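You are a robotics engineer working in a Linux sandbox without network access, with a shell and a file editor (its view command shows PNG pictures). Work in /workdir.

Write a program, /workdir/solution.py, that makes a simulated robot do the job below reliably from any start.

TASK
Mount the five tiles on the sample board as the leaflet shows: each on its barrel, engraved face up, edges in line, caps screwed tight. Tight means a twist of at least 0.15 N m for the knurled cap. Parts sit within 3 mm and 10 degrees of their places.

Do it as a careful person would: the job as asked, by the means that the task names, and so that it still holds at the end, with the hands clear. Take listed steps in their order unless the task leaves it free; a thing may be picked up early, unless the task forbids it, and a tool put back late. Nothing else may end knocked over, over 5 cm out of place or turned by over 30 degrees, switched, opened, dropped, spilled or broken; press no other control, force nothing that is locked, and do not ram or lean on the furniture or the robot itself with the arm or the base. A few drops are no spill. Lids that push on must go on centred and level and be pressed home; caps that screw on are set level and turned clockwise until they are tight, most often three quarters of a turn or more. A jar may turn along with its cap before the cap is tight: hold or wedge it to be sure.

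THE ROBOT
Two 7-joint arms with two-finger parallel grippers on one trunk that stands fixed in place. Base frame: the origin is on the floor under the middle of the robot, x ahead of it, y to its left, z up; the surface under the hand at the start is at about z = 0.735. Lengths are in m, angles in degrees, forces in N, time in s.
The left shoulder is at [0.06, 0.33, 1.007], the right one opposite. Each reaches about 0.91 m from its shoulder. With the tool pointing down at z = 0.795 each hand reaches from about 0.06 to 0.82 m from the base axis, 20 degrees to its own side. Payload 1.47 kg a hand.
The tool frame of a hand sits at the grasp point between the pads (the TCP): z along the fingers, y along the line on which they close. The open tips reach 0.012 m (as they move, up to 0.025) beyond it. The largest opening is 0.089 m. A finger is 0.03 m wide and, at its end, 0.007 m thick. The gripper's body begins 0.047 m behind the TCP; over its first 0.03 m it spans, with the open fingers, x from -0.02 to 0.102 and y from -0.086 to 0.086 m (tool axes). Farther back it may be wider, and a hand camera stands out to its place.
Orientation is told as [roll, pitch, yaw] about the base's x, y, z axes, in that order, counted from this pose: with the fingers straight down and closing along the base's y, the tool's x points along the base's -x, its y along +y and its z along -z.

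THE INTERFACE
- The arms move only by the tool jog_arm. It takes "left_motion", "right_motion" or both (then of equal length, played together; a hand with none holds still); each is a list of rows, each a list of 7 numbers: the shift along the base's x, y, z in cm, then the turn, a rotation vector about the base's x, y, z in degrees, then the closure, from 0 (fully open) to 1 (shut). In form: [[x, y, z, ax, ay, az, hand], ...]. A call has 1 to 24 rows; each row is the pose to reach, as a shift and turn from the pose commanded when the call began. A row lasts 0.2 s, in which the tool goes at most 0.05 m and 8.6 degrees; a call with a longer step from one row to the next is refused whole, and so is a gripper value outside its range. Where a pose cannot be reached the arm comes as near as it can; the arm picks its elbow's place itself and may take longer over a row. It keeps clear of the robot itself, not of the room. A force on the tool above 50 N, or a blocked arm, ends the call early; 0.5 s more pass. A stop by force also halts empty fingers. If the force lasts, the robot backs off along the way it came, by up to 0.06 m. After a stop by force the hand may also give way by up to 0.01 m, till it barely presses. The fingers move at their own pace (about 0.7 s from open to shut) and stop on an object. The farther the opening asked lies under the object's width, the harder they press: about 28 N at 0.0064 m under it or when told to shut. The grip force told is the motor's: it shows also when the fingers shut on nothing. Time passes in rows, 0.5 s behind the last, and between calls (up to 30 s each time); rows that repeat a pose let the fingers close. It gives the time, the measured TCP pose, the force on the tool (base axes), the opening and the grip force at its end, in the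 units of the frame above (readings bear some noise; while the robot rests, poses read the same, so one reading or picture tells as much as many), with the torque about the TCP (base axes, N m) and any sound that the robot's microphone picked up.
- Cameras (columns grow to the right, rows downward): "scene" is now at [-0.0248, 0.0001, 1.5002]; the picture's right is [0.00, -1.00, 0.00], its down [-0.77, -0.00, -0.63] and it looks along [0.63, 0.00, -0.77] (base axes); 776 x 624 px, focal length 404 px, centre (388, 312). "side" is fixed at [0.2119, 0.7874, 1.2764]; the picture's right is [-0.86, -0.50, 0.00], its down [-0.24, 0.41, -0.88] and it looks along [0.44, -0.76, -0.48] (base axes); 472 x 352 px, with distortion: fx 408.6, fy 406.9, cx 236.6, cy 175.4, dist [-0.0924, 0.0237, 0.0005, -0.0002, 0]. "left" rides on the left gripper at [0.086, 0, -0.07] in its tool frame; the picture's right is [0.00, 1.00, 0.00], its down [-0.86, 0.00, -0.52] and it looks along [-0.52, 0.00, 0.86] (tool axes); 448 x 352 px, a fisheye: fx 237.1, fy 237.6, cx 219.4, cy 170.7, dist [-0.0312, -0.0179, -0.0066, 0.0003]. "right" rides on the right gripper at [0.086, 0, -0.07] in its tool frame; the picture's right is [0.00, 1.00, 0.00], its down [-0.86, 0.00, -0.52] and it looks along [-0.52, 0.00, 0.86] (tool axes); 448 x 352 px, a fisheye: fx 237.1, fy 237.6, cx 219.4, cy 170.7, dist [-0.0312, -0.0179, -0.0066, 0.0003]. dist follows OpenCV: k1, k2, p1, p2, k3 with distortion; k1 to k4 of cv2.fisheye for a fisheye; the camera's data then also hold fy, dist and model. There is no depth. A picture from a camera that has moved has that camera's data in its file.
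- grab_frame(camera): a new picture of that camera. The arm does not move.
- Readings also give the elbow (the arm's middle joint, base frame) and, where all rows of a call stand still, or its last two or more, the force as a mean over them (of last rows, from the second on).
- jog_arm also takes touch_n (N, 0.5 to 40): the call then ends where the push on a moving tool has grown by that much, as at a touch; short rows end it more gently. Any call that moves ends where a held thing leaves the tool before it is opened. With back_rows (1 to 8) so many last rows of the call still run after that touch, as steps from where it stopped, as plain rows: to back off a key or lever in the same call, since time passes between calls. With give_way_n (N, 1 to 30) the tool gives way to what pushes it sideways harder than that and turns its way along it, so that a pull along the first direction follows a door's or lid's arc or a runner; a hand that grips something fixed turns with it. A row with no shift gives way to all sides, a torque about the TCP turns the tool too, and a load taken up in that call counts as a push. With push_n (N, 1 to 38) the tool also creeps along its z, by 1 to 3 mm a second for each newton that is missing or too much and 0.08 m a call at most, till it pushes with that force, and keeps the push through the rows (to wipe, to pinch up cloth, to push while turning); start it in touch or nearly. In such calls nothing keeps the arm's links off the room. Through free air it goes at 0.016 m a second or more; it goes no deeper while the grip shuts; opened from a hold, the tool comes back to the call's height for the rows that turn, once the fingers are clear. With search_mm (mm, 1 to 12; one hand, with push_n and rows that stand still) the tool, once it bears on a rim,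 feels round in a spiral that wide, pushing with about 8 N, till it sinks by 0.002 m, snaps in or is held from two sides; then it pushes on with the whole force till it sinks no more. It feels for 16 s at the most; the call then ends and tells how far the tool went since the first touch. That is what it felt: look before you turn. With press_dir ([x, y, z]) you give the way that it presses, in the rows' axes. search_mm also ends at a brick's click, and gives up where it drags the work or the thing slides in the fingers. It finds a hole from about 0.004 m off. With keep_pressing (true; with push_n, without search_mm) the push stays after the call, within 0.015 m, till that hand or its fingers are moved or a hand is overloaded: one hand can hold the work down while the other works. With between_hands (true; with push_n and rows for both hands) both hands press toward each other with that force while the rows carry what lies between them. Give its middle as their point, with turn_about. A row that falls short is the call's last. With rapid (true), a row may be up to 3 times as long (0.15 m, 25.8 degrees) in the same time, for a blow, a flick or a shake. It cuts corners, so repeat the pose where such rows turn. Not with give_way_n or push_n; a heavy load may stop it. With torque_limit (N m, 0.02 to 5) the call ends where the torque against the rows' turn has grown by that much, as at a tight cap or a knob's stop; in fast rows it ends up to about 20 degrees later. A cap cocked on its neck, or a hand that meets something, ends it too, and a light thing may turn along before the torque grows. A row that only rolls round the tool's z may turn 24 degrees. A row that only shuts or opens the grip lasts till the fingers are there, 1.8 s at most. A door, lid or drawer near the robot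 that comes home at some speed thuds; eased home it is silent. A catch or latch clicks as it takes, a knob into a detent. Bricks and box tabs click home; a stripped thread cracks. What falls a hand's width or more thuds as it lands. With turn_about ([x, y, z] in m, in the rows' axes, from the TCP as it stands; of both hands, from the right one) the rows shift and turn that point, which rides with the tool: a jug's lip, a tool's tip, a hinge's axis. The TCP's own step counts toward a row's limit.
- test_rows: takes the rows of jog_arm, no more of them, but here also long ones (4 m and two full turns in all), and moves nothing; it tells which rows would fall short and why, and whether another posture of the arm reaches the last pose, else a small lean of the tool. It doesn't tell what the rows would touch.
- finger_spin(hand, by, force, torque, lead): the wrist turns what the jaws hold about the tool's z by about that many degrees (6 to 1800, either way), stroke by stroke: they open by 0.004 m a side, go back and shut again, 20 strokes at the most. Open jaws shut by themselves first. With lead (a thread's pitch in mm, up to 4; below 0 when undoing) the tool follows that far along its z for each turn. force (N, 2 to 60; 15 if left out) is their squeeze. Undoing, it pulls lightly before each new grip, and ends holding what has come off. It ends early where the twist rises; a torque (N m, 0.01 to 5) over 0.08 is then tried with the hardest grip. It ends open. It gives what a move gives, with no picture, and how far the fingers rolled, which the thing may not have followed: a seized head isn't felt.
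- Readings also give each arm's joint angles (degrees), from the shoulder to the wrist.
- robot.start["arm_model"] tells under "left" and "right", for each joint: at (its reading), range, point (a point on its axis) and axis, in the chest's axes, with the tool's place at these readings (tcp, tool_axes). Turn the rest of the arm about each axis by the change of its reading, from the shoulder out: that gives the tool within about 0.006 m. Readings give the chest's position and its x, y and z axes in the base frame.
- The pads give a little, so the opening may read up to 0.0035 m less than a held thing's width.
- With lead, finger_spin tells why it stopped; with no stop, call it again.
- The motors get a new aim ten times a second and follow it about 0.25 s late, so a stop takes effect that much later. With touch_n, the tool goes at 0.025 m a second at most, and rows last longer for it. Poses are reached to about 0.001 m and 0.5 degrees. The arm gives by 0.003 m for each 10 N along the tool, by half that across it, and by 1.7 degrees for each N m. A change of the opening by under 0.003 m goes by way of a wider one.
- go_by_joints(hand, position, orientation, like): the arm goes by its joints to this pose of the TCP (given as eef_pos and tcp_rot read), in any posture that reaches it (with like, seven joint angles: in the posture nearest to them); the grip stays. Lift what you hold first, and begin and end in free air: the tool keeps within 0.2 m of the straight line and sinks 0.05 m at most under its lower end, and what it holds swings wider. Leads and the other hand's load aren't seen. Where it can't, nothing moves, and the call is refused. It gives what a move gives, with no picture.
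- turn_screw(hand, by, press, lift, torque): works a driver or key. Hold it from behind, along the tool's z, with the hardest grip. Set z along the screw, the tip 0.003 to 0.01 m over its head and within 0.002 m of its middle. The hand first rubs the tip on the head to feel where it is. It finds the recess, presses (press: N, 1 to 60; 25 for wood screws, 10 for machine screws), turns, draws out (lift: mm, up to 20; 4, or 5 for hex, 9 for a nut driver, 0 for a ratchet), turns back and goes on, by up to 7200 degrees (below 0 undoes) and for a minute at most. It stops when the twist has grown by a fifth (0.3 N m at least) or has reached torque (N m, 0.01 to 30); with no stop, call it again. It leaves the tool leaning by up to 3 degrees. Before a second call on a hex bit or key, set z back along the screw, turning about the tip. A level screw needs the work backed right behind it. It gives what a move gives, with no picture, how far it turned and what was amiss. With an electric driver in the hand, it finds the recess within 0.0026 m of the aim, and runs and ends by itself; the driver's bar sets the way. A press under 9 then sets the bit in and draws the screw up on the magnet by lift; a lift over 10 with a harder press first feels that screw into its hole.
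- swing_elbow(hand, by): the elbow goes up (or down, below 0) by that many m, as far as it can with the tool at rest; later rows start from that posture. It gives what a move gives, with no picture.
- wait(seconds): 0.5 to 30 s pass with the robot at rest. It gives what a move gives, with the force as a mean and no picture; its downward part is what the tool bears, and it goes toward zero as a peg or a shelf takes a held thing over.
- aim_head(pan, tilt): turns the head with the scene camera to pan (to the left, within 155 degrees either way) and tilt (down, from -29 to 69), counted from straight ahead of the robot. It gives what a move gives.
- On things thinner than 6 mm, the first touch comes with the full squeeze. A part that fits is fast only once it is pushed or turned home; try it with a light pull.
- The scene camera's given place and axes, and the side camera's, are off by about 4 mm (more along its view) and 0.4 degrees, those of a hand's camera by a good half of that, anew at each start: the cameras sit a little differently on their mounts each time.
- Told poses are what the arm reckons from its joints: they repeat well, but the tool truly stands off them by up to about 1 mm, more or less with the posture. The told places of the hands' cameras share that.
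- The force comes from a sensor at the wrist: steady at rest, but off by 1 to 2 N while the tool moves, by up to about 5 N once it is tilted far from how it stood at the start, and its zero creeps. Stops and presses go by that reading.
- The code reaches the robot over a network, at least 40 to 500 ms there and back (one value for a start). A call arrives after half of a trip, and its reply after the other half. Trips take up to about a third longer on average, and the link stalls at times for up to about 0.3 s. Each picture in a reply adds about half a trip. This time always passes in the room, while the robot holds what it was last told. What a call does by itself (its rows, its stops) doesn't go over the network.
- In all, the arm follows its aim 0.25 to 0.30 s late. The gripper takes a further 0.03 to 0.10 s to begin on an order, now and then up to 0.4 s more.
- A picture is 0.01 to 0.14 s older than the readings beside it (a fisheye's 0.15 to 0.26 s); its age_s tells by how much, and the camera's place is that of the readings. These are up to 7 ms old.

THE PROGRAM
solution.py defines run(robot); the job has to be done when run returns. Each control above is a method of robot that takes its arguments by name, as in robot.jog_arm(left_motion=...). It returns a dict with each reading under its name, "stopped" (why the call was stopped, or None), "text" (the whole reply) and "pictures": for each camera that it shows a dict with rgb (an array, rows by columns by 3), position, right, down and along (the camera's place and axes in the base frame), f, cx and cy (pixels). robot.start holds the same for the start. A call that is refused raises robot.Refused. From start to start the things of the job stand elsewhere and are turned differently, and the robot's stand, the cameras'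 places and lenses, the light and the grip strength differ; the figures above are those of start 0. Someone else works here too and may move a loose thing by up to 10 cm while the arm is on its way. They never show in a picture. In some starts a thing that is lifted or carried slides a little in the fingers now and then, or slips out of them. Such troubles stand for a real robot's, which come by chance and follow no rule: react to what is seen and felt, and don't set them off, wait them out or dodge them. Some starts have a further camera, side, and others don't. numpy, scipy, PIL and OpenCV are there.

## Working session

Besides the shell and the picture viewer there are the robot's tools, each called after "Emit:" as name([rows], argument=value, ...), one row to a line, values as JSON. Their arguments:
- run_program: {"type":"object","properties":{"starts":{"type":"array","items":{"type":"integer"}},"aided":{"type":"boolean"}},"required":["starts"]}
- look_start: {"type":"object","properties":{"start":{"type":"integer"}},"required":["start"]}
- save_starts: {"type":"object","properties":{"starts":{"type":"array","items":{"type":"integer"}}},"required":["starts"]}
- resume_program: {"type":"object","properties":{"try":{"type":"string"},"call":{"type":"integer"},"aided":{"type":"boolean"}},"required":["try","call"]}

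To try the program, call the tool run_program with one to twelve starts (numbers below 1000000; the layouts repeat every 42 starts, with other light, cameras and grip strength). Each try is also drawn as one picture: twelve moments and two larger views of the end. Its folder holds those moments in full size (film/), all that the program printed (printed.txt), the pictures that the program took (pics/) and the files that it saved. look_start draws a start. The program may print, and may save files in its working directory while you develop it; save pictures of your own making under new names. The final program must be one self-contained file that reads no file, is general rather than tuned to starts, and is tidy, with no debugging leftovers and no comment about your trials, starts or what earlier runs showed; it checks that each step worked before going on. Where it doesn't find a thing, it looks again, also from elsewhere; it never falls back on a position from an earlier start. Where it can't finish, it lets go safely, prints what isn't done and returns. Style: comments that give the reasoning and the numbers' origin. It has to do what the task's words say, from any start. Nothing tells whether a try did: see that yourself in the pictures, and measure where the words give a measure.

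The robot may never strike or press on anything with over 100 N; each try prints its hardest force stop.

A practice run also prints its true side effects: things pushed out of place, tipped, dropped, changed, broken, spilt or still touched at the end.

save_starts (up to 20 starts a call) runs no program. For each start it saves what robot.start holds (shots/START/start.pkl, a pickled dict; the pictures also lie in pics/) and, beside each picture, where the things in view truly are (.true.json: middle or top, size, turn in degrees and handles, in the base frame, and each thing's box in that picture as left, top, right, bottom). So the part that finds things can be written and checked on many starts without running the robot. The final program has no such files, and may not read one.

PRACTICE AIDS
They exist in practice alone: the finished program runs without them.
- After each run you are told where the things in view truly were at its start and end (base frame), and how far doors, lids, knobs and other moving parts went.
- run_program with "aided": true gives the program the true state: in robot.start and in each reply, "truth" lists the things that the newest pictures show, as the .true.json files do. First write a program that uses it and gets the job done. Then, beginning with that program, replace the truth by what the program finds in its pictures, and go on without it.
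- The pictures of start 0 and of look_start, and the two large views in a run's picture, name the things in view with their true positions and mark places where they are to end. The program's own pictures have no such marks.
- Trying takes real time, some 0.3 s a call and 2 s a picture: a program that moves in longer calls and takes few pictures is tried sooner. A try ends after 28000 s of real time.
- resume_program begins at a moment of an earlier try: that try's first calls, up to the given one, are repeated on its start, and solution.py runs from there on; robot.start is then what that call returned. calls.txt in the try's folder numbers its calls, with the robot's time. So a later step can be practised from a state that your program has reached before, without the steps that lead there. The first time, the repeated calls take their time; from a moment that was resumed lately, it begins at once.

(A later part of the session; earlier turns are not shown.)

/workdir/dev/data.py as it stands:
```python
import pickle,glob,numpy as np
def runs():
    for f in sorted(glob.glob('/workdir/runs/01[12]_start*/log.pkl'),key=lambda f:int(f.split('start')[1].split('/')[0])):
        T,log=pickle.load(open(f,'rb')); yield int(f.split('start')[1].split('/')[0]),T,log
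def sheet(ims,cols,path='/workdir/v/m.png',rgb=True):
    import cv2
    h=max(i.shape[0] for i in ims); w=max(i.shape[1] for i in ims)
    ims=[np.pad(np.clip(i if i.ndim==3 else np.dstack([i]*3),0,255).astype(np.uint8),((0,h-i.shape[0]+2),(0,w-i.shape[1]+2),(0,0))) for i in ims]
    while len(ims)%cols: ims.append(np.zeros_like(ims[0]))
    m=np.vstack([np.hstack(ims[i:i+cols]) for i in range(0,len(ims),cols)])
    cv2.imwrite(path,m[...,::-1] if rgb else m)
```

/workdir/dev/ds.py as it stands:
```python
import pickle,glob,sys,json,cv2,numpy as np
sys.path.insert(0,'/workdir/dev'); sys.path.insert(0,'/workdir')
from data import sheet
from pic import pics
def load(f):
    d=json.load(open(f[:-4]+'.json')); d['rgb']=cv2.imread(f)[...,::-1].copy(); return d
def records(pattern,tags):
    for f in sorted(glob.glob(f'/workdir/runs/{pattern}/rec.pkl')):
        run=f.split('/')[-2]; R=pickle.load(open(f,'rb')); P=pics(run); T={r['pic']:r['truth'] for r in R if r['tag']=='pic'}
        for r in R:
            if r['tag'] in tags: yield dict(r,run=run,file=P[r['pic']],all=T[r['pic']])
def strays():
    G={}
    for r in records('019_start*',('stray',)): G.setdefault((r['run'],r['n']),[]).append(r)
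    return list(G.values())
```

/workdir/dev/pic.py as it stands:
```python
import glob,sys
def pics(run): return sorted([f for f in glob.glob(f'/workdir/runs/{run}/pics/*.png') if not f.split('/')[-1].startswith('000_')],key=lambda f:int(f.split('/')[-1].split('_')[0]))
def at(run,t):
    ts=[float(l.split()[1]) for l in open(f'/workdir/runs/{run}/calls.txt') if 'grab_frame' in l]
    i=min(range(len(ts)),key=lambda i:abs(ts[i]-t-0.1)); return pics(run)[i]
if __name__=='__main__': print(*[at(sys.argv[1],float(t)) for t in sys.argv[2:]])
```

```bash
cd /workdir; for s in 86 88 92 93 106 112 94 101; do echo "== $s"; grep -v '^   \.' runs/022_start$s/printed.txt | grep -E 'SETBACK|TWIST|DOWN|Giving|Not done|All done|Traceback|Error|GRASP|DRAG|SEARCH|DETOUR|put down' | cut -c1-170; done
```

```text
== 86
157.1 SETBACK the fingers did not close on the short barrel
250.3 put down tall barrel [0.5250 -0.0250] lean 0 above 2.287
435.6 SEARCH sink 15.199 err [-0.5416 0.4397] relative [-0.6771 0.1679]
525.3 DOWN white 1438
573.1 TWIST white 1450 0.270
661.0 DOWN beige 1450
710.8 TWIST beige 1450 0.220
800.6 DOWN black 1451
846.5 TWIST black 1450 0.240
939.9 DOWN red 1456
981.2 TWIST red 1450 0.250
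1014.6 put down cap [0.6000 -0.1000] lean 0 above 2.140
1106.5 DOWN teal 1446
1153.2 TWIST teal 1450 0.260
All done.
== 88
80.5 put down short barrel [0.6000 -0.1300] lean 0 above 1.885
111.6 SEARCH sink 28.899 err [-0.9728 -0.0067] relative [-0.4440 -0.8655]
144.9 SEARCH sink 29.501 err [-0.5581 -0.0990] relative [0.1229 -0.5533]
217.1 put down tall barrel [0.7500 -0.3250] lean 9 above 2.134
246.8 SEARCH sink 43.198 err [-1.64 -1.27] relative [-1.35 1.58]
273.7 put down tall barrel [0.7200 0.1400] lean 3 above 1.834
321.2 SETBACK the tall barrel does not go onto its stud
329.6 put down tall barrel [0.7200 0.1400] lean 0 above 9.574
414.9 SEARCH sink 14.799 err [-0.2535 -0.5385] relative [-0.5901 -0.0775]
439.5 put down black [0.6600 -0.1450] lean 27 above 2.345
485.5 SETBACK the red has slipped out of the fingers
542.7 SETBACK the red has slipped out of the fingers
549.4 GRASP left red [0.5280 0.1769] 0.735 [0.0022 -0.0610 0.9981] swing -48.647 lean 0 width 0.054 gap 0.035
568.6 put down red [0.5250 0.1700] lean 0 above 1.864
667.5 SEARCH sink 3.114 err [-2.37 -0.96] relative [-2.46 0.69]
816.0 DOWN white 1469
891.0 TWIST white 1450 0.205
929.2 SEARCH sink 3.801 err [0.0599 0.1996] relative [0.2025 -0.0490]
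987.8 DOWN beige 1446
1031.1 TWIST beige 1450 0.160
1070.6 TWIST beige 1450 0.240
1156.6 DOWN black 1458
1205.8 TWIST black 1450 0.170
1247.9 TWIST black 1450 0.200
1268.2 SETBACK the cap has slipped out of the fingers
1409.2 DOWN red 1443
1454.0 TWIST red 1450 0.180
1496.7 TWIST red 1450 0.190
1587.4 DOWN teal 1460
1637.2 TWIST teal 1450 0.190
1678.7 TWIST teal 1450 0.180
All done.
== 92
85.6 SEARCH sink 28.999 err [-0.76 1.70] relative [-0.70 1.72]
126.8 put down short barrel [0.7500 0.3650] lean 18 above 2.274
151.9 SEARCH sink 29.098 err [-0.3768 0.3516] relative [-0.3645 0.3643]
186.0 put down short barrel [0.5550 -0.1300] lean 0 above 2.290
229.0 SETBACK the fingers did not close on the tall barrel
252.8 put down tall barrel [0.5400 0.0500] lean 15 above 2.657
353.5 put down beige [0.5700 -0.1450] lean 0 above 2.246
409.9 put down black [0.5700 -0.1450] lean 0 above 2.246
444.4 SEARCH sink 15.002 err [-2.15 -1.45] relative [-1.22 -2.30]
569.3 DOWN white 1457
616.8 TWIST white 1450 0.160
656.1 TWIST white 1450 0.200
733.0 DOWN beige 1468
780.4 TWIST beige 1450 0.180
819.3 TWIST beige 1450 0.190
899.6 DOWN black 1468
945.9 TWIST black 1450 0.170
985.2 TWIST black 1450 0.170
1063.0 DOWN red 1456
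1108.0 TWIST red 1450 0.150
1147.2 TWIST red 1450 0.200
1177.4 put down cap [0.5400 0.0800] lean 15 above 1.908
1253.9 DOWN teal 1469
1300.2 TWIST teal 1450 0.160
1339.4 TWIST teal 1450 0.180
All done.
== 93
134.3 SEARCH sink 28.907 err [-1.0073 -0.3416] relative [-0.0641 -1.0617]
186.3 put down tall barrel [0.6150 -0.0850] lean 0 above 2.682
217.0 SEARCH sink 43.100 err [-0.5181 1.1853] relative [-1.1037 -0.6747]
289.4 put down black [0.6450 -0.1150] lean 12 above 2.441
442.7 DOWN white 1460
481.6 TWIST white 1450 0.200
517.1 TWIST white 1450 0.220
600.1 DOWN beige 1451
629.8 TWIST beige 1450 0.210
662.0 put down cap [0.6900 -0.1000] lean 21 above 3.014
698.2 put down cap [0.6450 -0.1600] lean 0 above 1.925
1095.9 DOWN black 1447
1166.0 TWIST black 1450 0.200
1251.2 DOWN red 1468
1289.9 TWIST red 1450 0.210
1313.2 put down cap [0.6150 -0.0850] lean 0 above 1.842
1397.0 DOWN teal 1460
1433.3 TWIST teal 1450 0.239
All done.
== 106
74.9 SEARCH sink 29.198 err [-1.0898 -0.6705] relative [-1.0920 -0.6668]
109.1 SEARCH sink 29.200 err [-1.0657 -0.0044] relative [-1.0657 -0.0011]
221.4 put down beige [0.6300 -0.0400] lean 6 above 2.216
244.0 SEARCH sink 15.100 err [-0.4909 0.3312] relative [-0.5906 0.0432]
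387.6 DOWN white 1451
431.0 TWIST white 1450 0.230
504.6 DOWN beige 1441
544.5 TWIST beige 1450 0.230
619.2 DOWN black 1448
662.4 TWIST black 1450 0.220
690.1 put down cap [0.6450 -0.0400] lean 0 above 2.042
720.9 SEARCH sink 3.199 err [-0.2080 -0.7033] relative [-0.2099 -0.7028]
771.9 DOWN red 1459
806.5 TWIST red 1450 0.230
Giving up: no cap is to be found
Not done: cap on the teal tile's stud
== 112
185.1 put down short barrel [0.6900 -0.0850] lean 18 above 2.071
219.9 SEARCH sink 29.000 err [-1.0366 0.2881] relative [-0.8204 -0.6960]
307.2 put down white [0.5700 0.2300] lean 6 above 1.916
414.4 SEARCH sink 15.200 err [-1.57 -0.31] relative [-1.53 -0.47]
478.6 SEARCH sink 15.004 err [-1.70 -0.39] relative [-0.34 -1.71]
570.3 DOWN white 1450
616.2 TWIST white 1450 0.229
711.0 DOWN beige 1454
746.6 TWIST beige 1450 0.250
790.8 SEARCH sink 3.430 err [-0.0544 -0.9326] relative [-0.5662 -0.7431]
952.8 DOWN black 1459
1048.7 TWIST black 1450 0.190
1135.5 TWIST black 1450 0.272
1168.3 put down cap [0.6900 -0.1900] lean 3 above 1.489
1260.2 DOWN red 1441
1303.1 TWIST red 1450 0.240
1380.1 put down cap [0.6300 -0.0700] lean 0 above 2.126
1479.9 DOWN teal 1443
1517.2 TWIST teal 1450 0.250
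All done.
== 94
68.1 SEARCH sink 28.899 err [-0.5007 -1.1861] relative [-0.45 -1.21]
159.3 put down short barrel [0.6300 -0.0700] lean 0 above 1.874
191.1 SEARCH sink 29.001 err [-1.38 -0.08] relative [-1.38 -0.15]
217.8 SEARCH sink 42.900 err [-0.76 -1.34] relative [-0.70 -1.37]
296.8 put down beige [0.6150 -0.0850] lean 0 above 2.064
351.9 put down black [0.6150 -0.0850] lean 0 above 2.564
517.5 DOWN white 1587
548.9 TWIST white 1450 0.231
629.0 DOWN beige 1471
677.6 TWIST beige 1450 0.197
710.3 TWIST beige 1450 0.210
794.4 DOWN black 1444
841.6 TWIST black 1450 0.180
881.5 TWIST black 1450 0.191
906.0 SETBACK the fingers did not close on the cap
931.8 put down cap [0.6300 -0.0700] lean 0 above 1.533
1013.6 DOWN red 1466
1060.2 TWIST red 1450 0.179
1099.7 TWIST red 1450 0.200
1134.8 put down cap [0.6600 -0.0550] lean 6 above 1.702
1296.5 DOWN teal 1452
1378.7 TWIST teal 1450 0.210
All done.
== 101
69.9 SEARCH sink 28.899 err [-0.5483 -0.0257] relative [-0.5484 -0.0243]
253.4 put down beige [0.4950 -0.0100] lean 0 above 2.146
334.2 put down red [0.6750 0.3350] lean 15 above 2.412
469.4 DOWN white 1612
501.2 TWIST white 1450 0.231
581.0 DOWN beige 1445
625.2 TWIST beige 1450 0.210
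707.3 DOWN black 1464
754.3 TWIST black 1450 0.180
792.0 TWIST black 1450 0.220
872.8 DOWN red 1470
919.1 TWIST red 1450 0.241
951.2 put down cap [0.4800 -0.0100] lean 0 above 1.640
1035.2 DOWN teal 1446
1074.4 TWIST teal 1450 0.220
All done.
```

```bash
cd /workdir; grep -v '^   \.' runs/022_start106/printed.txt | sed -n '/806.5/,$p' | cut -c1-250; grep -v '^   \.' runs/022_start106/printed.txt | grep stock | cut -c1-600
```

```text
806.5 TWIST red 1450 0.230
813.4 track [-1.1863 -0.6795 0.0001] raised 0.084 133 1.000 [0.1642 0.3760]
813.4 SEEN red red 0.846 [-0.75 -0.75 0.00 0.00 0.00 -1.50]
813.4 STEP (cap, teal)
819.5 look None [0.4583 0.7660] -> None ()
825.5 EXAMINE cap [0.4583 0.7660] 3
825.5   stray cap score 0.235 [0.3737 0.6789 0.7463] [186.98 90.00 50.69]
830.1 stock [0.61 0.20 270.16] [0.8100 0.1950 -1.1070] ((None, [0.4583 0.7640]))
834.3 look None [0.4583 0.7640] -> None ()
838.8 EXAMINE cap [0.4583 0.7640] 3
838.8   stray cap score 0.230 [0.3740 0.6785 0.7473] [185.09 90.00 54.52]
846.1 EXAMINE cap [0.6047 0.3264] 3
846.1   tile white [0.58 0.33 27.87] agree 0.579 252 raised 0.129 lines 0.038 marks 0.080
846.1   round [0.6499 0.2624] tall barrel [0.1606 0.2206 0.1697] lying 0.236 r 11.627 raised 0.279 rough 0.582
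846.1   round [0.6102 0.2676] tall barrel [0.0847 0.2091 0.0999] lying 0.217 r 12.252 raised 0.130 rough 0.430
846.1   round [0.6203 0.2791] short barrel [0.2158 0.1495 0.1925] lying 0.322 r 12.357 raised -0.051 rough 0.330
846.1   round [0.6124 0.2689] cap [0.3109 0.2611 0.3199] lying 0.276 r 10.803 raised 0.287 rough 0.226
846.1   stray cap score 0.358 [0.6473 0.2679 0.7933] [177.74 90.00 -36.80]
852.8 EXAMINE cap [0.6050 0.2014] 3
852.8   round [0.6396 0.1470] short barrel [0.1420 0.1140 0.1399] lying 0.187 r 11.775 raised -0.190 rough 0.322
852.8   round [0.6172 0.1098] cap [0.1375 0.1175 0.1434] lying 0.230 r 9.677 raised -0.068 rough 0.476
852.8   round [0.6170 0.1459] cap [0.2041 0.1462 0.2628] lying 0.237 r 10.564 raised 0.365 rough 0.285
852.8   round [0.6545 0.2727] cap [0.2191 0.2015 0.3028] lying 0.289 r 10.864 raised 0.061 rough 0.255
852.8   round [0.6082 0.2714] cap [0.2053 0.2049 0.2319] lying 0.245 r 10.700 raised 0.202 rough 0.583
852.8   round [0.6516 0.1252] cap [0.1672 0.1244 0.1857] lying 0.246 r 10.437 raised 0.413 rough 0.281
852.8   round [0.6141 0.1368] tall barrel [0.1117 0.1680 0.1536] lying 0.242 r 11.597 raised -0.196 rough 0.249
852.8   round [0.6348 0.2570] cap [0.1647 0.1411 0.1659] lying 0.278 r 10.899 raised -0.158 rough 0.559
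852.8   round [0.6298 0.2557] tall barrel [0.0988 0.1174 0.1014] lying 0.193 r 12.477 raised 0.415 rough 0.467
852.8   stray cap score 0.360 [0.6150 0.2708 0.7880] [40.96 0.00 12.57]
860.1 EXAMINE cap [0.6054 0.0764] 3
860.1   round [0.6401 0.1299] tall barrel [0.1495 0.1543 0.1489] lying 0.241 r 11.898 raised -0.478 rough 0.515
860.1   round [0.6548 0.1549] cap [0.1498 0.1812 0.1955] lying 0.234 r 10.782 raised 0.049 rough 0.505
860.1   stray cap score 0.318 [0.6136 0.0875 0.7758] [68.02 0.00 34.29]
866.9 EXAMINE cap [0.4300 0.1500] 3
866.9   stray cap score 0.304 [0.3741 0.0916 0.7481] [364.79 90.00 45.11]
873.2 EXAMINE cap [0.4300 0.3000] 3
873.2   stray cap score 0.280 [0.3737 0.3890 0.7449] [174.82 90.00 27.65]
885.0 EXAMINE cap [0.4300 0.0000] 3
885.0   stray cap score 0.303 [0.3739 -0.0736 0.7443] [-0.08 90.00 25.20]
895.6 EXAMINE cap [0.4300 0.4500] 3
895.6   stray cap score 0.406 [0.3827 0.4593 0.7416] [320.84 0.00 21.40]
907.0 EXAMINE cap [0.4300 -0.1500] 3
907.0   stray cap score 0.286 [0.3748 -0.1422 0.7479] [-0.26 90.00 74.91]
917.1 EXAMINE cap [0.4300 0.6000] 3
917.1   stray cap score 0.294 [0.3748 0.5458 0.7480] [180.66 90.00 16.79]
928.5 EXAMINE cap [0.5800 0.0000] 3
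928.5   stray cap score 0.298 [0.5935 0.0545 0.7751] [194.86 0.00 15.47]
935.2 EXAMINE cap [0.4300 -0.3000] 3
935.2   stray cap score 0.248 [0.3742 -0.2688 0.7464] [178.95 90.00 70.78]
945.0 EXAMINE cap [0.4300 0.7500] 3
945.0   stray cap score 0.279 [0.3733 0.7918 0.7458] [178.42 90.00 52.65]
951.2 EXAMINE cap [0.5800 0.4500] 3
951.2   stray cap score 0.279 [0.6578 0.3604 0.7521] [146.00 41.03 40.29]
962.3 EXAMINE cap [0.5800 -0.1500] 3
962.3   stray cap score 0.250 [0.6864 -0.0678 0.7456] [9.48 90.00 131.08]
974.4 EXAMINE cap [0.7300 0.1500] 3
974.4   stray cap score 0.356 [0.6425 0.1601 0.7930] [225.76 90.00 42.90]
981.7 EXAMINE cap [0.5800 0.6000] 3
981.7   stray cap score 0.250 [0.6879 0.6955 0.7486] [108.10 90.00 44.31]
989.7 EXAMINE cap [0.7300 0.3000] 3
989.7   stray cap score 0.325 [0.6483 0.2784 0.7965] [236.95 90.00 4.73]
1000.9 EXAMINE cap [0.5800 -0.3000] 3
1000.9   stray cap score 0.190 [0.6818 -0.2534 0.8140] [23.39 47.17 28.72]
1009.6 EXAMINE cap [0.7300 0.0000] 3
1009.6   stray cap score 0.265 [0.8018 0.0868 0.7810] [-1.64 77.40 36.44]
1020.4 EXAMINE cap [0.5800 0.7500] 3
1020.4   stray cap score 0.190 [0.6818 0.7991 0.8120] [272.41 12.36 82.17]
1028.5 EXAMINE cap [0.7300 0.4500] 3
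1028.5   stray cap score 0.247 [0.6540 0.3653 0.7571] [91.27 90.00 43.91]
1035.3 EXAMINE cap [0.8800 0.1500] 3
1035.3   stray cap score 0.293 [0.8221 0.0738 0.7848] [358.81 88.96 -8.95]
1046.3 EXAMINE cap [0.7300 -0.1500] 3
1046.3   stray cap score 0.250 [0.8453 -0.0706 0.7455] [254.25 90.00 76.04]
1058.8 EXAMINE cap [0.8800 0.3000] 3
1058.8   round [0.8997 0.3148] tall barrel [0.0732 0.0972 0.0791] lying 0.183 r 11.522 raised -0.091 rough 0.570
1058.8   stray cap score 0.314 [0.8049 0.2638 0.7438] [176.93 90.00 63.01]
1065.6 EXAMINE cap [0.7300 0.6000] 3
1065.6   stray cap score 0.250 [0.8473 0.6789 0.7467] [128.84 90.00 22.20]
1078.7 EXAMINE cap [0.8800 0.0000] 3
1078.7   round [0.8339 0.0659] cap [0.1247 0.0856 0.1577] lying 0.368 r 10.243 raised -0.017 rough 0.439
1078.7   stray cap score 0.245 [0.9239 -0.0388 0.7447] [257.49 90.00 53.41]
1085.3 EXAMINE cap [0.7300 -0.3000] 3
1085.3   stray cap score 0.190 [0.8456 -0.3284 0.7985] [333.67 66.97 -23.14]
1098.0 EXAMINE cap [0.7300 0.7500] 3
1098.0   stray cap score 0.250 [0.8516 0.7988 0.7487] [391.74 90.00 4.76]
1105.3 EXAMINE cap [0.8800 0.4500] 3
1105.3   stray cap score 0.270 [0.8099 0.3957 0.7446] [-2.88 90.00 48.31]
1119.1 EXAMINE cap [0.8800 -0.1500] 3
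1119.1   round [0.9546 -0.2228] short barrel [0.3467 0.2614 0.3116] lying 0.357 r 12.169 raised 0.177 rough 0.077
1119.1   stray cap score 0.214 [0.9633 -0.0501 0.8153] [149.29 33.86 -23.22]
1131.9 EXAMINE cap [0.8800 0.6000] 3
1131.9   stray cap score 0.275 [0.8699 0.6116 0.7474] [358.30 90.00 34.65]
1145.8 EXAMINE cap [0.8800 -0.3000] 3
1145.8   round [0.9741 -0.2647] short barrel [0.3521 0.2780 0.3238] lying 0.351 r 11.061 raised 0.060 rough 0.033
1145.8   round [0.9555 -0.2244] short barrel [0.3151 0.2457 0.2965] lying 0.382 r 11.616 raised 0.066 rough 0.028
1145.8   stray cap score 0.263 [0.9714 -0.3046 0.7943] [170.89 23.13 -25.40]
1158.6 EXAMINE cap [0.8800 0.7500] 3
1158.6   stray cap score 0.193 [0.8700 0.6969 0.7430] [364.39 90.00 28.15]
Giving up: no cap is to be found
Not done: cap on the teal tile's stud
                                                                                                                                                                                                                                                          
34.8 stock [0.61 0.20 270.24] [0.81 0.22 -2.45] ((black, [0.5300 -0.0880]), (red, [0.4660 0.5040]), (white, [0.7380 0.2720]), (beige, [0.7360 0.0440]), (teal, [0.6860 0.5220]), (None, [0.4346 -0.2085]), (None, [0.5350 -0.1789]), (None, [0.5449 -0.0156]), (None, [0.4563 0.3447]), (None, [0.6787 0.6045]), (None, [0.6492 0.4431]), (None, [0.7102 -0.0845]), (None, [0.4681 0.0612]), (None, [0.4543 0.2325]), (None, [0.4583 0.7660]))
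830.1 stock [0.61 0.20 270.16] [0.8100 0.1950 -1.1070] ((None, [0.4583 0.7640]))
```

```bash
cd /workdir; for s in 129 133; do echo "== $s"; grep -v '^   \.' runs/022_start$s/printed.txt | sed -n '/DROPPED/,$p' | grep -v -E 'track|SEAT|SEEN|INSERT|^Setback|STEP| tile ' | cut -c1-210; done
```

```text
== 129
138.1 DROPPED short barrel t 0.686 (((0.567, 0.336, 0.742), 0), ((0.415, 0.016, 0.747), 90))
138.1 SETBACK the short barrel has slipped out of the fingers
157.7 EXAMINE short barrel [0.3971 -0.0309] 3
157.7   round [0.3885 0.0183] tall barrel [0.3731 0.7174 0.2974] lying 0.332 r 11.746 raised 0.992 rough 2.734
157.7   round [0.4174 0.0180] cap [0.4142 0.2869 0.4610] lying 0.461 r 10.211 raised 0.491 rough 0.472
157.7   stray short barrel score 0.515 [0.4166 0.0155 0.7486] [308.09 90.00 58.01]
157.7 GRASP right short barrel [0.4166 0.0155] 0.739 [-0.6168 0.7871 -0.0000] swing -6.010 lean 0 width 0.014 gap -0.005
164.9   touch above 22.221
164.9 SETBACK the fingers met something beside the short barrel
172.7 EXAMINE short barrel [0.3971 -0.0309] 3
172.7   round [0.3881 0.0187] tall barrel [0.4011 0.7343 0.3256] lying 0.317 r 11.798 raised 0.504 rough 2.626
172.7   round [0.4175 0.0179] cap [0.4163 0.2753 0.4418] lying 0.506 r 10.223 raised 0.285 rough 0.408
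172.7   stray short barrel score 0.542 [0.4172 0.0155 0.7478] [129.92 90.00 39.29]
172.7 GRASP right short barrel [0.4172 0.0155] 0.738 [-0.6417 0.7670 0.0000] swing -94.132 lean 0 width 0.024 gap -0.004
181.9   touch above 22.119
181.9 SETBACK the fingers met something beside the short barrel
191.6 EXAMINE short barrel [0.3971 -0.0309] 3
191.6   round [0.3881 0.0190] tall barrel [0.4173 0.7343 0.3260] lying 0.353 r 11.809 raised 0.275 rough 2.765
191.6   round [0.4175 0.0179] cap [0.4217 0.2900 0.4502] lying 0.495 r 10.276 raised 0.436 rough 0.426
191.6   stray short barrel score 0.535 [0.4170 0.0158 0.7482] [308.66 90.00 50.43]
191.6 GRASP right short barrel [0.4170 0.0158] 0.738 [-0.6248 0.7808 -0.0000] swing 84.574 lean 0 width 0.024 gap -0.005
200.8   touch above 22.014
200.8 SETBACK the fingers met something beside the short barrel
210.4 EXAMINE short barrel [0.3971 -0.0309] 3
210.4   round [0.3882 0.0193] tall barrel [0.3971 0.7445 0.3149] lying 0.347 r 11.799 raised 0.480 rough 2.659
210.4   round [0.4171 0.0180] cap [0.4189 0.2737 0.4721] lying 0.501 r 10.357 raised 0.137 rough 0.393
210.4   stray short barrel score 0.545 [0.4166 0.0155 0.7485] [304.68 90.00 56.13]
210.4 GRASP left short barrel [0.4166 0.0155] 0.739 [-0.5690 0.8224 -0.0000] swing -103.915 lean 0 width 0.014 gap -0.004
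227.9   touch above 22.181
227.9 SETBACK the fingers met something beside the short barrel
244.2 EXAMINE short barrel [0.3971 -0.0309] 3
244.2   round [0.3887 0.0192] tall barrel [0.3978 0.7322 0.3071] lying 0.346 r 11.795 raised 0.859 rough 2.584
244.2   round [0.4174 0.0177] cap [0.4154 0.2986 0.4494] lying 0.483 r 10.497 raised 0.192 rough 0.446
244.2   stray short barrel score 0.525 [0.4171 0.0156 0.7491] [306.21 90.00 56.83]
244.2 GRASP right short barrel [0.4171 0.0156] 0.739 [-0.5908 0.8068 -0.0000] swing 82.155 lean 0 width 0.024 gap -0.006
253.2   touch above 20.791
253.2 SETBACK the fingers met something beside the short barrel
262.7 EXAMINE short barrel [0.3971 -0.0309] 3
262.7   round [0.3887 0.0193] tall barrel [0.4001 0.7164 0.3129] lying 0.329 r 11.784 raised 0.276 rough 2.589
262.7   round [0.4174 0.0178] cap [0.4186 0.2650 0.4510] lying 0.516 r 10.295 raised 0.143 rough 0.393
262.7   stray short barrel score 0.392 [0.4517 0.0500 0.7580] [186.02 90.00 67.34]
270.2 EXAMINE short barrel [0.5172 -0.0300] 3
270.2   stray short barrel score 0.275 [0.5878 0.0682 0.7486] [188.50 90.00 29.08]
278.1 EXAMINE short barrel [0.3197 -0.1542] 3
278.1   stray short barrel score 0.285 [0.2741 -0.0853 0.7441] [176.79 90.00 58.81]
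291.7 EXAMINE short barrel [0.5073 0.0946] 3
291.7   stray short barrel score 0.286 [0.4259 0.0232 0.7440] [300.34 90.00 43.30]
299.3 EXAMINE short barrel [0.4975 0.2192] 3
299.3   round [0.4784 0.3166] cap [0.4487 0.2151 0.6622] lying 0.437 r 10.613 raised 0.148 rough 0.020
299.3   stray short barrel score 0.250 [0.4784 0.3180 0.7418] [-49.24 0.00 76.31]
304.8 stock [0.51 0.09 274.52] [0.64 0.03 -1.38] ((beige, [0.5300 -0.4020]), (black, [0.5380 -0.2340]), (white, [0.4400 0.5400]), (red, [0.6600 0.4140]), (teal, [0.3500 0.1220]), (cap, [0.4792 0.3157]), (cap, [
311.2   round [0.5672 0.3357] short barrel [0.7851 0.3000 0.5760] lying 0.356 r 11.821 raised -0.189 rough 1.916
311.2   round [0.4790 0.3169] cap [0.3747 0.1277 0.5836] lying 0.372 r 10.353 raised -0.639 rough 0.010
311.2 look None [0.5625 0.3328] -> (short barrel, [4.73 2.89]) ((red, [0.6605 0.4124]), (cap, [0.4790 0.3169]))
315.4   round [0.5678 0.3353] short barrel [0.7558 0.3234 0.5225] lying 0.380 r 11.803 raised 1.079 rough 2.097
315.4   round [0.4802 0.3168] cap [0.3682 0.1307 0.5201] lying 0.362 r 10.208 raised 0.848 rough 0.008
315.4 look short barrel [0.5672 0.3357] -> (short barrel, [0.5258 -0.3334]) ((red, [0.6605 0.4122]), (cap, [0.4802 0.3168]))
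315.4 pick left short barrel gap 0.029 swing 0.000 lean 0
345.4   round [0.4567 -0.3232] cap [0.5321 0.3359 0.7422] lying 0.346 r 10.376 raised -0.793 rough 0.007
345.4   round [0.4084 -0.3379] cap [0.4701 0.3616 0.5551] lying 0.342 r 10.167 raised -0.185 rough 0.004
345.4 look None [0.4542 -0.3208] -> (cap, [2.46 -2.40]) ((beige, [0.5268 -0.4020]), (black, [0.5402 -0.2346]), (cap, [0.4084 -0.3379]))
349.7   round [0.4078 -0.3398] cap [0.5041 0.3666 0.7130] lying 0.348 r 9.773 raised -0.224 rough 0.008
349.7   round [0.4566 -0.3236] cap [0.4738 0.3801 0.5198] lying 0.379 r 9.197 raised -0.070 rough 0.004
349.7 look cap [0.4084 -0.3379] -> (cap, [-0.63 -1.84]) ((cap, [0.4566 -0.3236]))
361.0 EXAMINE short barrel [0.4729 0.3634] 3
361.0   round [0.4854 0.4571] tall barrel [0.4280 0.7168 0.4167] lying 0.405 r 11.712 raised 0.129 rough 2.313
361.0   round [0.4784 0.3174] cap [0.4334 0.2855 0.5230] lying 0.295 r 9.856 raised 0.447 rough 0.014
361.0   stray short barrel score 0.250 [0.4779 0.3176 0.7411] [78.01 0.00 23.15]
366.9 stock [0.51 0.10 274.47] [0.64 0.03 -1.38] ((beige, [0.5300 -0.4020]), (black, [0.5380 -0.2340]), (white, [0.4400 0.5400]), (red, [0.6600 0.4140]), (teal, [0.3500 0.1220]), (cap, [0.4792 0.3157]), (cap, [
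375.4 EXAMINE short barrel [0.4974 0.2198] 3
375.4   round [0.4786 0.3167] cap [0.4445 0.2139 0.6785] lying 0.428 r 10.556 raised 0.249 rough 0.039
375.4   stray short barrel score 0.258 [0.4450 0.1737 0.7606] [189.61 90.00 21.06]
382.6 EXAMINE short barrel [0.5072 0.0952] 3
382.6   round [0.4148 0.0135] cap [0.2748 0.2137 0.2896] lying 0.469 r 10.271 raised 0.502 rough 0.320
382.6   stray short barrel score 0.270 [0.5913 0.0054 0.7494] [179.49 90.00 9.58]
396.1 EXAMINE short barrel [0.5169 -0.0294] 3
396.1   stray short barrel score 0.296 [0.4261 0.0046 0.7481] [303.77 90.00 -7.69]
409.4 EXAMINE short barrel [0.4300 0.1500] 3
409.4   round [0.3513 0.1930] cap [0.4119 0.2230 0.5956] lying 0.403 r 10.277 raised -0.003 rough 0.039
409.4   stray short barrel score 0.316 [0.3523 0.1401 0.7461] [43.78 90.00 58.11]
423.2 EXAMINE short barrel [0.4300 0.0000] 3
423.2   round [0.3883 0.0195] tall barrel [0.3549 0.6746 0.3335] lying 0.324 r 11.799 raised -0.158 rough 2.609
423.2   round [0.4175 0.0177] cap [0.4415 0.3438 0.4470] lying 0.540 r 10.588 raised 0.042 rough 0.379
423.2   stray short barrel score 0.297 [0.4453 0.0634 0.7640] [183.29 90.00 48.32]
437.1 EXAMINE short barrel [0.4300 0.3000] 3
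437.1   round [0.4778 0.3171] cap [0.4051 0.2570 0.5033] lying 0.303 r 9.841 raised -0.394 rough 0.013
437.1   stray short barrel score 0.251 [0.4402 0.2514 0.7580] [278.57 90.00 -0.63]
451.1 EXAMINE short barrel [0.4300 -0.1500] 3
451.1   round [0.5044 -0.1703] cap [0.5186 0.3652 0.6085] lying 0.395 r 9.896 raised -0.535 rough 0.010
451.1   round [0.5184 -0.2300] cap [0.1851 0.0901 0.2418] lying 0.330 r 10.695 raised -0.207 rough 0.366
451.1   stray short barrel score 0.435 [0.5185 -0.2366 0.7482] [20.41 90.00 8.13]
463.7 EXAMINE short barrel [0.4300 0.4500] 3
463.7   round [0.4856 0.4571] tall barrel [0.3914 0.7121 0.3014] lying 0.388 r 11.756 raised 0.078 rough 2.809
463.7   stray short barrel score 0.370 [0.4821 0.4647 0.7398] [280.24 0.00 52.97]
473.3 EXAMINE short barrel [0.5800 0.1500] 3
473.3   stray short barrel score 0.261 [0.6582 0.0697 0.7920] [348.30 73.54 35.53]
485.8 EXAMINE short barrel [0.4300 -0.3000] 3
485.8   round [0.4557 -0.3232] cap [0.5113 0.4061 0.6928] lying 0.354 r 9.975 raised -0.048 rough 0.005
485.8   round [0.4076 -0.3382] cap [0.5199 0.3173 0.6720] lying 0.386 r 10.220 raised -0.045 rough 0.007
485.8   round [0.5282 -0.2516] cap [0.2775 0.1508 0.3025] lying 0.322 r 10.827 raised -0.248 rough 0.236
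485.8   round [0.5206 -0.2324] cap [0.2667 0.1576 0.3041] lying 0.341 r 10.899 raised -0.092 rough 0.096
485.8   stray short barrel score 0.410 [0.5200 -0.2290 0.7462] [317.91 90.00 43.29]
499.0 EXAMINE short barrel [0.5800 0.3000] 3
499.0   round [0.6508 0.3947] cap [0.2051 0.0656 0.2550] lying 0.333 r 10.896 raised 0.183 rough 0.534
499.0   round [0.6655 0.3902] cap [0.2068 0.1167 0.2599] lying 0.331 r 10.396 raised -0.463 rough 0.339
499.0   stray short barrel score 0.442 [0.4778 0.3167 0.7390] [-31.36 0.00 129.16]
508.0 EXAMINE short barrel [0.4300 0.6000] 3
508.0   stray short barrel score 0.267 [0.4536 0.5488 0.7498] [212.25 90.00 30.56]
521.6 EXAMINE short barrel [0.4300 -0.4500] 3
521.6   stray short barrel score 0.342 [0.5125 -0.4161 0.7472] [265.37 90.00 -17.03]
529.9 EXAMINE short barrel [0.5800 -0.1500] 3
529.9   round [0.5048 -0.1697] cap [0.5064 0.3025 0.6437] lying 0.480 r 10.594 raised 0.317 rough 0.008
529.9   round [0.6706 -0.1128] cap [0.1908 0.1617 0.2234] lying 0.284 r 9.615 raised -0.089 rough 0.373
529.9   stray short barrel score 0.336 [0.5387 -0.2356 0.7449] [58.45 30.57 1.08]
542.6 EXAMINE short barrel [0.5800 0.4500] 3
542.6   stray short barrel score 0.414 [0.6417 0.4052 0.7472] [210.00 90.00 43.41]
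550.3 EXAMINE short barrel [0.7300 0.1500] 3
550.3   round [0.7351 0.1308] cap [0.1065 0.1095 0.1315] lying 0.184 r 10.495 raised -0.170 rough 0.594
550.3   round [0.7314 0.0912] short barrel [0.1245 0.0766 0.1164] lying 0.158 r 12.260 raised 0.132 rough 0.676
550.3   round [0.7302 0.1269] tall barrel [0.0805 0.0975 0.0917] lying 0.151 r 12.136 raised -0.159 rough 1.032
550.3   stray short barrel score 0.300 [0.6535 0.1160 0.7908] [352.32 83.49 -11.51]
565.2 EXAMINE short barrel [0.5800 -0.3000] 3
565.2   stray short barrel score 0.444 [0.5592 -0.2314 0.7450] [202.91 90.00 9.54]
573.8 EXAMINE short barrel [0.7300 0.0000] 3
573.8   round [0.6810 -0.0087] cap [0.1227 0.1003 0.1436] lying 0.215 r 10.514 raised 0.282 rough 0.239
573.8   stray short barrel score 0.325 [0.6596 -0.0844 0.8099] [174.10 76.42 33.68]
587.3 EXAMINE short barrel [0.5800 0.6000] 3
587.3   stray short barrel score 0.250 [0.6908 0.6851 0.7464] [118.95 90.00 39.46]
595.6 EXAMINE short barrel [0.7300 0.3000] 3
595.6   stray short barrel score 0.355 [0.6749 0.3981 0.7489] [150.06 90.00 -25.72]
610.3 EXAMINE short barrel [0.5800 -0.4500] 3
610.3   stray short barrel score 0.349 [0.5442 -0.3927 0.7456] [-6.29 90.00 59.62]
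619.3 EXAMINE short barrel [0.7300 -0.1500] 3
619.3   round [0.6598 -0.1013] cap [0.0676 0.0505 0.0718] lying 0.270 r 10.609 raised -0.064 rough 0.550
619.3   stray short barrel score 0.259 [0.6929 -0.1951 0.7441] [256.77 90.00 17.89]
632.7 EXAMINE short barrel [0.7300 0.4500] 3
632.7   stray short barrel score 0.379 [0.6804 0.4063 0.7478] [333.75 90.00 29.91]
646.3 EXAMINE short barrel [0.7300 -0.3000] 3
646.3   stray short barrel score 0.273 [0.8128 -0.3381 0.8109] [182.36 43.21 3.81]
664.7 EXAMINE short barrel [0.7300 0.6000] 3
664.7   stray short barrel score 0.252 [0.8139 0.6250 0.7475] [88.61 90.00 50.99]
679.7 EXAMINE short barrel [0.7300 -0.4500] 3
679.7   stray short barrel score 0.295 [0.8040 -0.4592 0.7983] [264.64 71.57 -17.32]
695.2 EXAMINE short barrel [0.8800 0.4500] 3
695.2   stray short barrel score 0.206 [0.8818 0.3957 0.7500] [90.68 90.00 11.35]
708.7 EXAMINE short barrel [0.8800 -0.3000] 2
708.7   round [0.8904 -0.3570] tall barrel [0.3002 0.3216 0.2706] lying 0.365 r 11.581 raised 0.061 rough 0.075
708.7   stray short barrel score 0.324 [0.8653 -0.3865 0.7807] [84.92 32.91 52.57]
723.5 EXAMINE short barrel [0.8800 0.6000] 3
723.5   stray short barrel score 0.229 [0.8892 0.6270 0.7439] [272.07 90.00 67.85]
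738.3 EXAMINE short barrel [0.8800 -0.4500] 3
738.3   stray short barrel score 0.215 [0.8752 -0.4611 0.8031] [264.33 44.02 -24.06]
Giving up: no short barrel is to be found
Not done: short barrel on the black tile's stud, tall barrel on the red tile's stud, tall barrel on the teal tile's stud, white on the white tile's stud, beige on the beige tile's stud, black on the black tile'
                                                                                                                                                                                                                  
== 133
113.1 DROPPED short barrel t 0.730 (((0.563, 0.030, 0.761), 90))
113.1 SETBACK the short barrel has slipped out of the fingers
125.5 EXAMINE short barrel [0.5487 -0.0168] 3
125.5   stray short barrel score 0.488 [0.5622 0.0292 0.7609] [292.76 90.00 34.08]
138.1 DRAG short barrel [0.5622 0.0292] 0.751 [-0.3868 0.9222 -0.0000] way [-0.0500 -0.0006] touched True 21.646
140.8   dragged [-49.44 -0.51 16.95] [-0.2000 0.0000 0.0000]
147.4 EXAMINE short barrel [0.5372 0.0289] 3
147.4   stray short barrel score 0.497 [0.5495 0.0224 0.7622] [289.48 90.00 38.18]
147.4 GRASP left short barrel [0.5495 0.0224] 0.752 [0.3335 -0.9428 0.0000] swing -38.378 lean -10 width 0.024 gap 0.002
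166.0 put down short barrel [0.4050 0.0200] lean 70 above 2.976
174.7 EXAMINE short barrel [0.4050 0.0200] 3
174.7   round [0.3979 0.0271] short barrel [0.6629 0.3339 0.6277] lying 0.327 r 11.719 raised 0.094 rough 1.651
174.7   round [0.4204 0.1074] cap [0.4897 0.2446 0.6294] lying 0.405 r 10.829 raised 0.153 rough 0.006
174.7   stray short barrel score 0.274 [0.4854 0.1065 0.7580] [185.91 90.00 10.58]
180.4   round [0.3979 0.0269] short barrel [0.7495 0.2885 0.5337] lying 0.377 r 11.858 raised 0.018 rough 2.092
180.4 look short barrel [0.4050 0.0200] -> (short barrel, [-7.06 6.88]) ()
180.4 pick left short barrel gap 0.029 swing 0.000 lean 0
212.9   round [0.6812 -0.2511] tall barrel [0.2734 0.7400 0.2705] lying 0.309 r 11.743 raised -0.121 rough 2.783
212.9 look None [0.6905 -0.2539] -> (tall barrel, [-9.23 2.75]) ()
217.8   round [0.4897 -0.3755] short barrel [0.7913 0.2969 0.6083] lying 0.367 r 11.632 raised 0.234 rough 3.061
217.8 look None [0.4877 -0.3720] -> (short barrel, [1.97 -3.54]) ()
221.7   round [0.4896 -0.3755] short barrel [0.7916 0.2580 0.6113] lying 0.378 r 11.630 raised 0.070 rough 3.244
221.7 look short barrel [0.4897 -0.3755] -> (short barrel, [-0.1116 0.0289]) ()
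221.7 pick right short barrel gap 0.046 swing 0.000 lean 0
247.1   round [0.6813 -0.2513] tall barrel [0.2651 0.7652 0.3008] lying 0.279 r 11.850 raised -0.394 rough 2.990
247.1 look tall barrel [0.6812 -0.2511] -> (tall barrel, [0.1041 -0.1520]) ()
247.1 pick right tall barrel gap 0.067 swing 0.000 lean 0
260.3 put down tall barrel [0.5850 -0.1300] lean 0 above 1.764
273.5   round [0.5849 -0.1313] tall barrel [0.3511 0.7551 0.2689] lying 0.355 r 11.916 raised -0.332 rough 2.229
273.5 look tall barrel [0.5850 -0.1300] -> (tall barrel, [-0.07 -1.32]) ((black, [0.5172 -0.1971]))
273.5 pick left tall barrel gap 0.030 swing 0.000 lean 0
280.7 DROPPED tall barrel t 0.102 (((0.591, -0.134, 0.747), 90))
280.7 SETBACK the tall barrel has slipped out of the fingers
299.8 EXAMINE tall barrel [0.5468 -0.0171] 3
299.8   stray tall barrel score 0.285 [0.6276 0.0495 0.7499] [91.49 90.00 67.52]
313.0 EXAMINE tall barrel [0.5460 0.1079] 3
313.0   stray tall barrel score 0.303 [0.6278 0.0115 0.7480] [268.47 90.00 49.23]
327.2 EXAMINE tall barrel [0.5849 -0.1312] 3
327.2   stray tall barrel score 0.679 [0.5909 -0.1340 0.7470] [156.34 90.00 11.83]
327.2 GRASP right tall barrel [0.5909 -0.1340] 0.737 [0.9160 -0.4013 -0.0000] swing -43.921 lean -10 width 0.024 gap 0.033
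348.0 put down tall barrel [0.5850 -0.1300] lean 70 above 8.976
357.2 EXAMINE tall barrel [0.5850 -0.1300] 3
357.2   round [0.5762 -0.1344] tall barrel [0.3462 0.6769 0.2945] lying 0.294 r 11.678 raised -0.093 rough 2.451
357.2   stray tall barrel score 0.341 [0.5321 -0.1863 0.7444] [152.78 90.00 40.98]
369.8   round [0.5758 -0.1343] tall barrel [0.3275 0.7638 0.2545] lying 0.350 r 11.857 raised 0.564 rough 2.131
369.8 look tall barrel [0.5850 -0.1300] -> (tall barrel, [-9.23 -4.26]) ((black, [0.5173 -0.1968]))
369.8 pick left tall barrel gap 0.023 swing 0.000 lean 0
404.4   round [0.6106 -0.3787] cap [0.4904 0.2699 0.6106] lying 0.324 r 10.568 raised 0.172 rough 0.014
404.4 look None [0.6078 -0.3759] -> (cap, [2.87 -2.80]) ()
409.4   round [0.3732 -0.3642] cap [0.4048 0.2426 0.6704] lying 0.286 r 10.587 raised -0.141 rough 0.016
409.4 look None [0.3716 -0.3621] -> (cap, [1.61 -2.07]) ()
419.4   round [0.7714 0.4290] tall barrel [0.2203 0.6958 0.2109] lying 0.245 r 11.782 raised 0.312 rough 2.809
419.4 look None [0.7810 0.4351] -> (tall barrel, [-9.60 -6.08]) ()
423.9   round [0.7717 0.4288] tall barrel [0.2331 0.6648 0.1925] lying 0.268 r 11.782 raised 0.759 rough 3.101
423.9 look tall barrel [0.7714 0.4290] -> (tall barrel, [0.2526 -0.2847]) ()
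423.9 pick left tall barrel gap 0.009 swing 20.000 lean 3
436.4 put down tall barrel [0.6600 0.3500] lean 3 above 22.534
436.4 SETBACK something lies on the spot
442.6 put down tall barrel [0.5550 0.3500] lean 3 above 21.734
442.6 SETBACK something lies on the spot
449.5 put down tall barrel [0.6150 0.5450] lean 3 above 21.634
449.5 SETBACK something lies on the spot
455.5 put down tall barrel [0.6750 0.5900] lean 3 above 21.623
455.5 SETBACK something lies on the spot
457.9 SETBACK the tall barrel has slipped out of the fingers
Not done: tall barrel on the teal tile's stud, white on the white tile's stud, beige on the beige tile's stud, black on the black tile's stud, red on the red tile's stud, teal on the teal tile's stud, cap on th
                                                                                                                                                                                                                  
```

```bash
cd /workdir; sed -n '/^423.9 pick/,$p' runs/022_start133/printed.txt | cut -c1-200 | head -60; python3 dev/pic.py 022_start106 830.1; python3 dev/pic.py 022_start106 895.6
```

```text
423.9 pick left tall barrel gap 0.009 swing 20.000 lean 3
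   . 425.7 l jog 1 {} [0.7706 0.4283 0.8110] h28 l3.0 w0.0357 F [-0.1, -0.1, -1.0] Mz 0.02 J7 24.6 
   . 428.7 l jog 11 {'touch_n': 5} [0.7715 0.4288 0.7623] h28 l3.0 w0.0357 F [-0.2, -0.3, 0.1] Mz 0.01 J7 24.8 
   . 429.9 l jog 1 {} [0.7717 0.4281 0.7632] h28 l2.9 w0.0239 F [0.3, -0.3, 0.4] Mz 0.0 J7 24.7 
   . 431.2 l jog 2 {} [0.7717 0.4289 0.8357] h28 l2.8 w0.0239 F [-0.1, -0.2, -0.5] Mz 0.0 J7 24.0 
   . 433.0 l jog 5 {} [0.6588 0.3501 0.8360] h2 l3.2 w0.0239 F [0.1, -0.2, -0.3] Mz 0.01 J7 9.1 
   . 434.2 l jog 2 {} [0.6603 0.3492 0.8010] h2 l3.3 w0.0239 F [0.3, -0.3, -0.3] Mz 0.01 J7 10.1 
   . 436.4 l jog 11 {'touch_n': 5} [0.6597 0.3500 0.7832] h2 l3.2 w0.0239 F [0.0, -0.1, -0.5] Mz 0.0 J7 10.4 stopped in row 7 (left hand): the force on the tool changed by as much as was asked; the co
436.4 put down tall barrel [0.6600 0.3500] lean 3 above 22.534
436.4 SETBACK something lies on the spot
Setback: something lies on the spot
   . 437.5 l jog 2 {} [0.6592 0.3500 0.8363] h2 l3.1 w0.0239 F [-0.1, -0.1, -0.5] Mz 0.0 J7 8.8 
   . 439.2 l jog 4 {} [0.5543 0.3497 0.8361] h2 l3.2 w0.0239 F [0.0, -0.3, -0.5] Mz 0.01 J7 6.3 
   . 440.4 l jog 2 {} [0.5546 0.3505 0.8004] h2 l3.2 w0.0239 F [-0.1, -0.3, -0.2] Mz 0.01 J7 7.6 
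   . 442.6 l jog 11 {'touch_n': 5} [0.5542 0.3505 0.7824] h2 l3.2 w0.0239 F [-0.2, -0.1, 0.2] Mz 0.0 J7 8.7 stopped in row 7 (left hand): the force on the tool changed by as much as was asked; the com
442.6 put down tall barrel [0.5550 0.3500] lean 3 above 21.734
442.6 SETBACK something lies on the spot
Setback: something lies on the spot
   . 443.9 l jog 2 {} [0.5545 0.3499 0.8359] h2 l2.9 w0.0239 F [0.0, -0.4, -0.3] Mz 0.01 J7 5.5 
   . 446.1 l jog 6 {} [0.6149 0.5447 0.8360] h21 l3.4 w0.0239 F [0.0, -0.3, -0.6] Mz 0.01 J7 4.6 
   . 447.2 l jog 2 {} [0.6157 0.5445 0.8005] h21 l3.3 w0.0239 F [0.1, -0.1, -0.3] Mz 0.0 J7 5.2 
   . 449.5 l jog 11 {'touch_n': 5} [0.6156 0.5444 0.7823] h21 l3.2 w0.0239 F [0.2, -0.2, 0.0] Mz 0.01 J7 5.3 stopped in row 8 (left hand): the force on the tool changed by as much as was asked; the co
449.5 put down tall barrel [0.6150 0.5450] lean 3 above 21.634
449.5 SETBACK something lies on the spot
Setback: something lies on the spot
   . 450.8 l jog 2 {} [0.6152 0.5442 0.8364] h21 l3.2 w0.0235 F [-0.2, -0.1, -0.4] Mz 0.01 J7 4.4 
   . 452.2 l jog 3 {} [0.6746 0.5895 0.8357] h23 l3.1 w0.0235 F [-0.3, -0.2, -0.5] Mz 0.0 J7 3.3 
   . 453.4 l jog 2 {} [0.6743 0.5903 0.8006] h23 l2.9 w0.0235 F [-0.1, 0.0, -0.2] Mz 0.0 J7 3.8 
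   . 455.5 l jog 11 {'touch_n': 5} [0.6740 0.5900 0.7823] h23 l2.7 w0.0235 F [0.1, -0.1, 0.2] Mz 0.01 J7 3.5 stopped in row 7 (left hand): the force on the tool changed by as much as was asked; the co
455.5 put down tall barrel [0.6750 0.5900] lean 3 above 21.623
455.5 SETBACK something lies on the spot
Setback: something lies on the spot
   . 456.7 l jog 2 {} [0.6741 0.5900 0.8361] h23 l2.6 w0.0229 F [0.0, -0.3, -0.3] Mz 0.0 J7 3.1 
   . 457.9 l jog 4 {} [0.6449 0.5935 0.8383] h25 l3.3 w0.0000 F [-0.3, 1.2, 1.5] Mz 0.01 J7 3.8 stopped in row 3 (left hand): the held thing left the tool; the commanded pose is now the measured one
457.9 SETBACK the tall barrel has slipped out of the fingers
Setback: the tall barrel has slipped out of the fingers
   . 459.3 l jog 3 {} [0.5731 0.5568 0.9276] h24 l3.0 w0.0000 F [-0.3, 0.1, -0.6] Mz 0.01 J7 2.0 
   . 460.6 l jog 3 {} [0.5731 0.5567 0.9277] h24 l2.9 w0.0000 F [-0.1, 0.0, 0.0] Mz 0.01 J7 2.0 
   . 461.9 l jog 1 {} [0.5717 0.5608 0.9295] h24 l3.0 w0.0000 F [-0.2, -0.1, 0.1] Mz 0.01 J7 1.8 
   . 464.0 l park [0.2502 0.5195 1.0002] h90 l-0.1 w0.0000 F [0.1, 0.2, 0.1] Mz 0.0 J7 44.0 
Not done: tall barrel on the teal tile's stud, white on the white tile's stud, beige on the beige tile's stud, black on the black tile's stud, red on the red tile's stud, teal on the teal tile's stud,
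                                                                                                                                                                                                        
/workdir/runs/022_start106/pics/642_scene.png
/workdir/runs/022_start106/pics/699_left.png
```

```bash
cd /workdir; python3 - <<'E'
import sys; sys.path.insert(0,'dev')
from ds import *
ims=[cv2.imread(f)[...,::-1] for f in ('runs/022_start106/pics/642_scene.png','runs/022_start106/pics/699_left.png')]
sheet(ims,2)
E
ls runs/022_start133/pics | tail -5; ls runs/022_start133/film
```

```text
299_left.png
301_left.json
301_left.png
329_scene.json
329_scene.png
00_0s.png
01_17s.png
02_45s.png
03_79s.png
04_102s.png
05_125s.png
06_161s.png
07_201s.png
08_252s.png
09_337s.png
10_418s.png
11_464s.png
```

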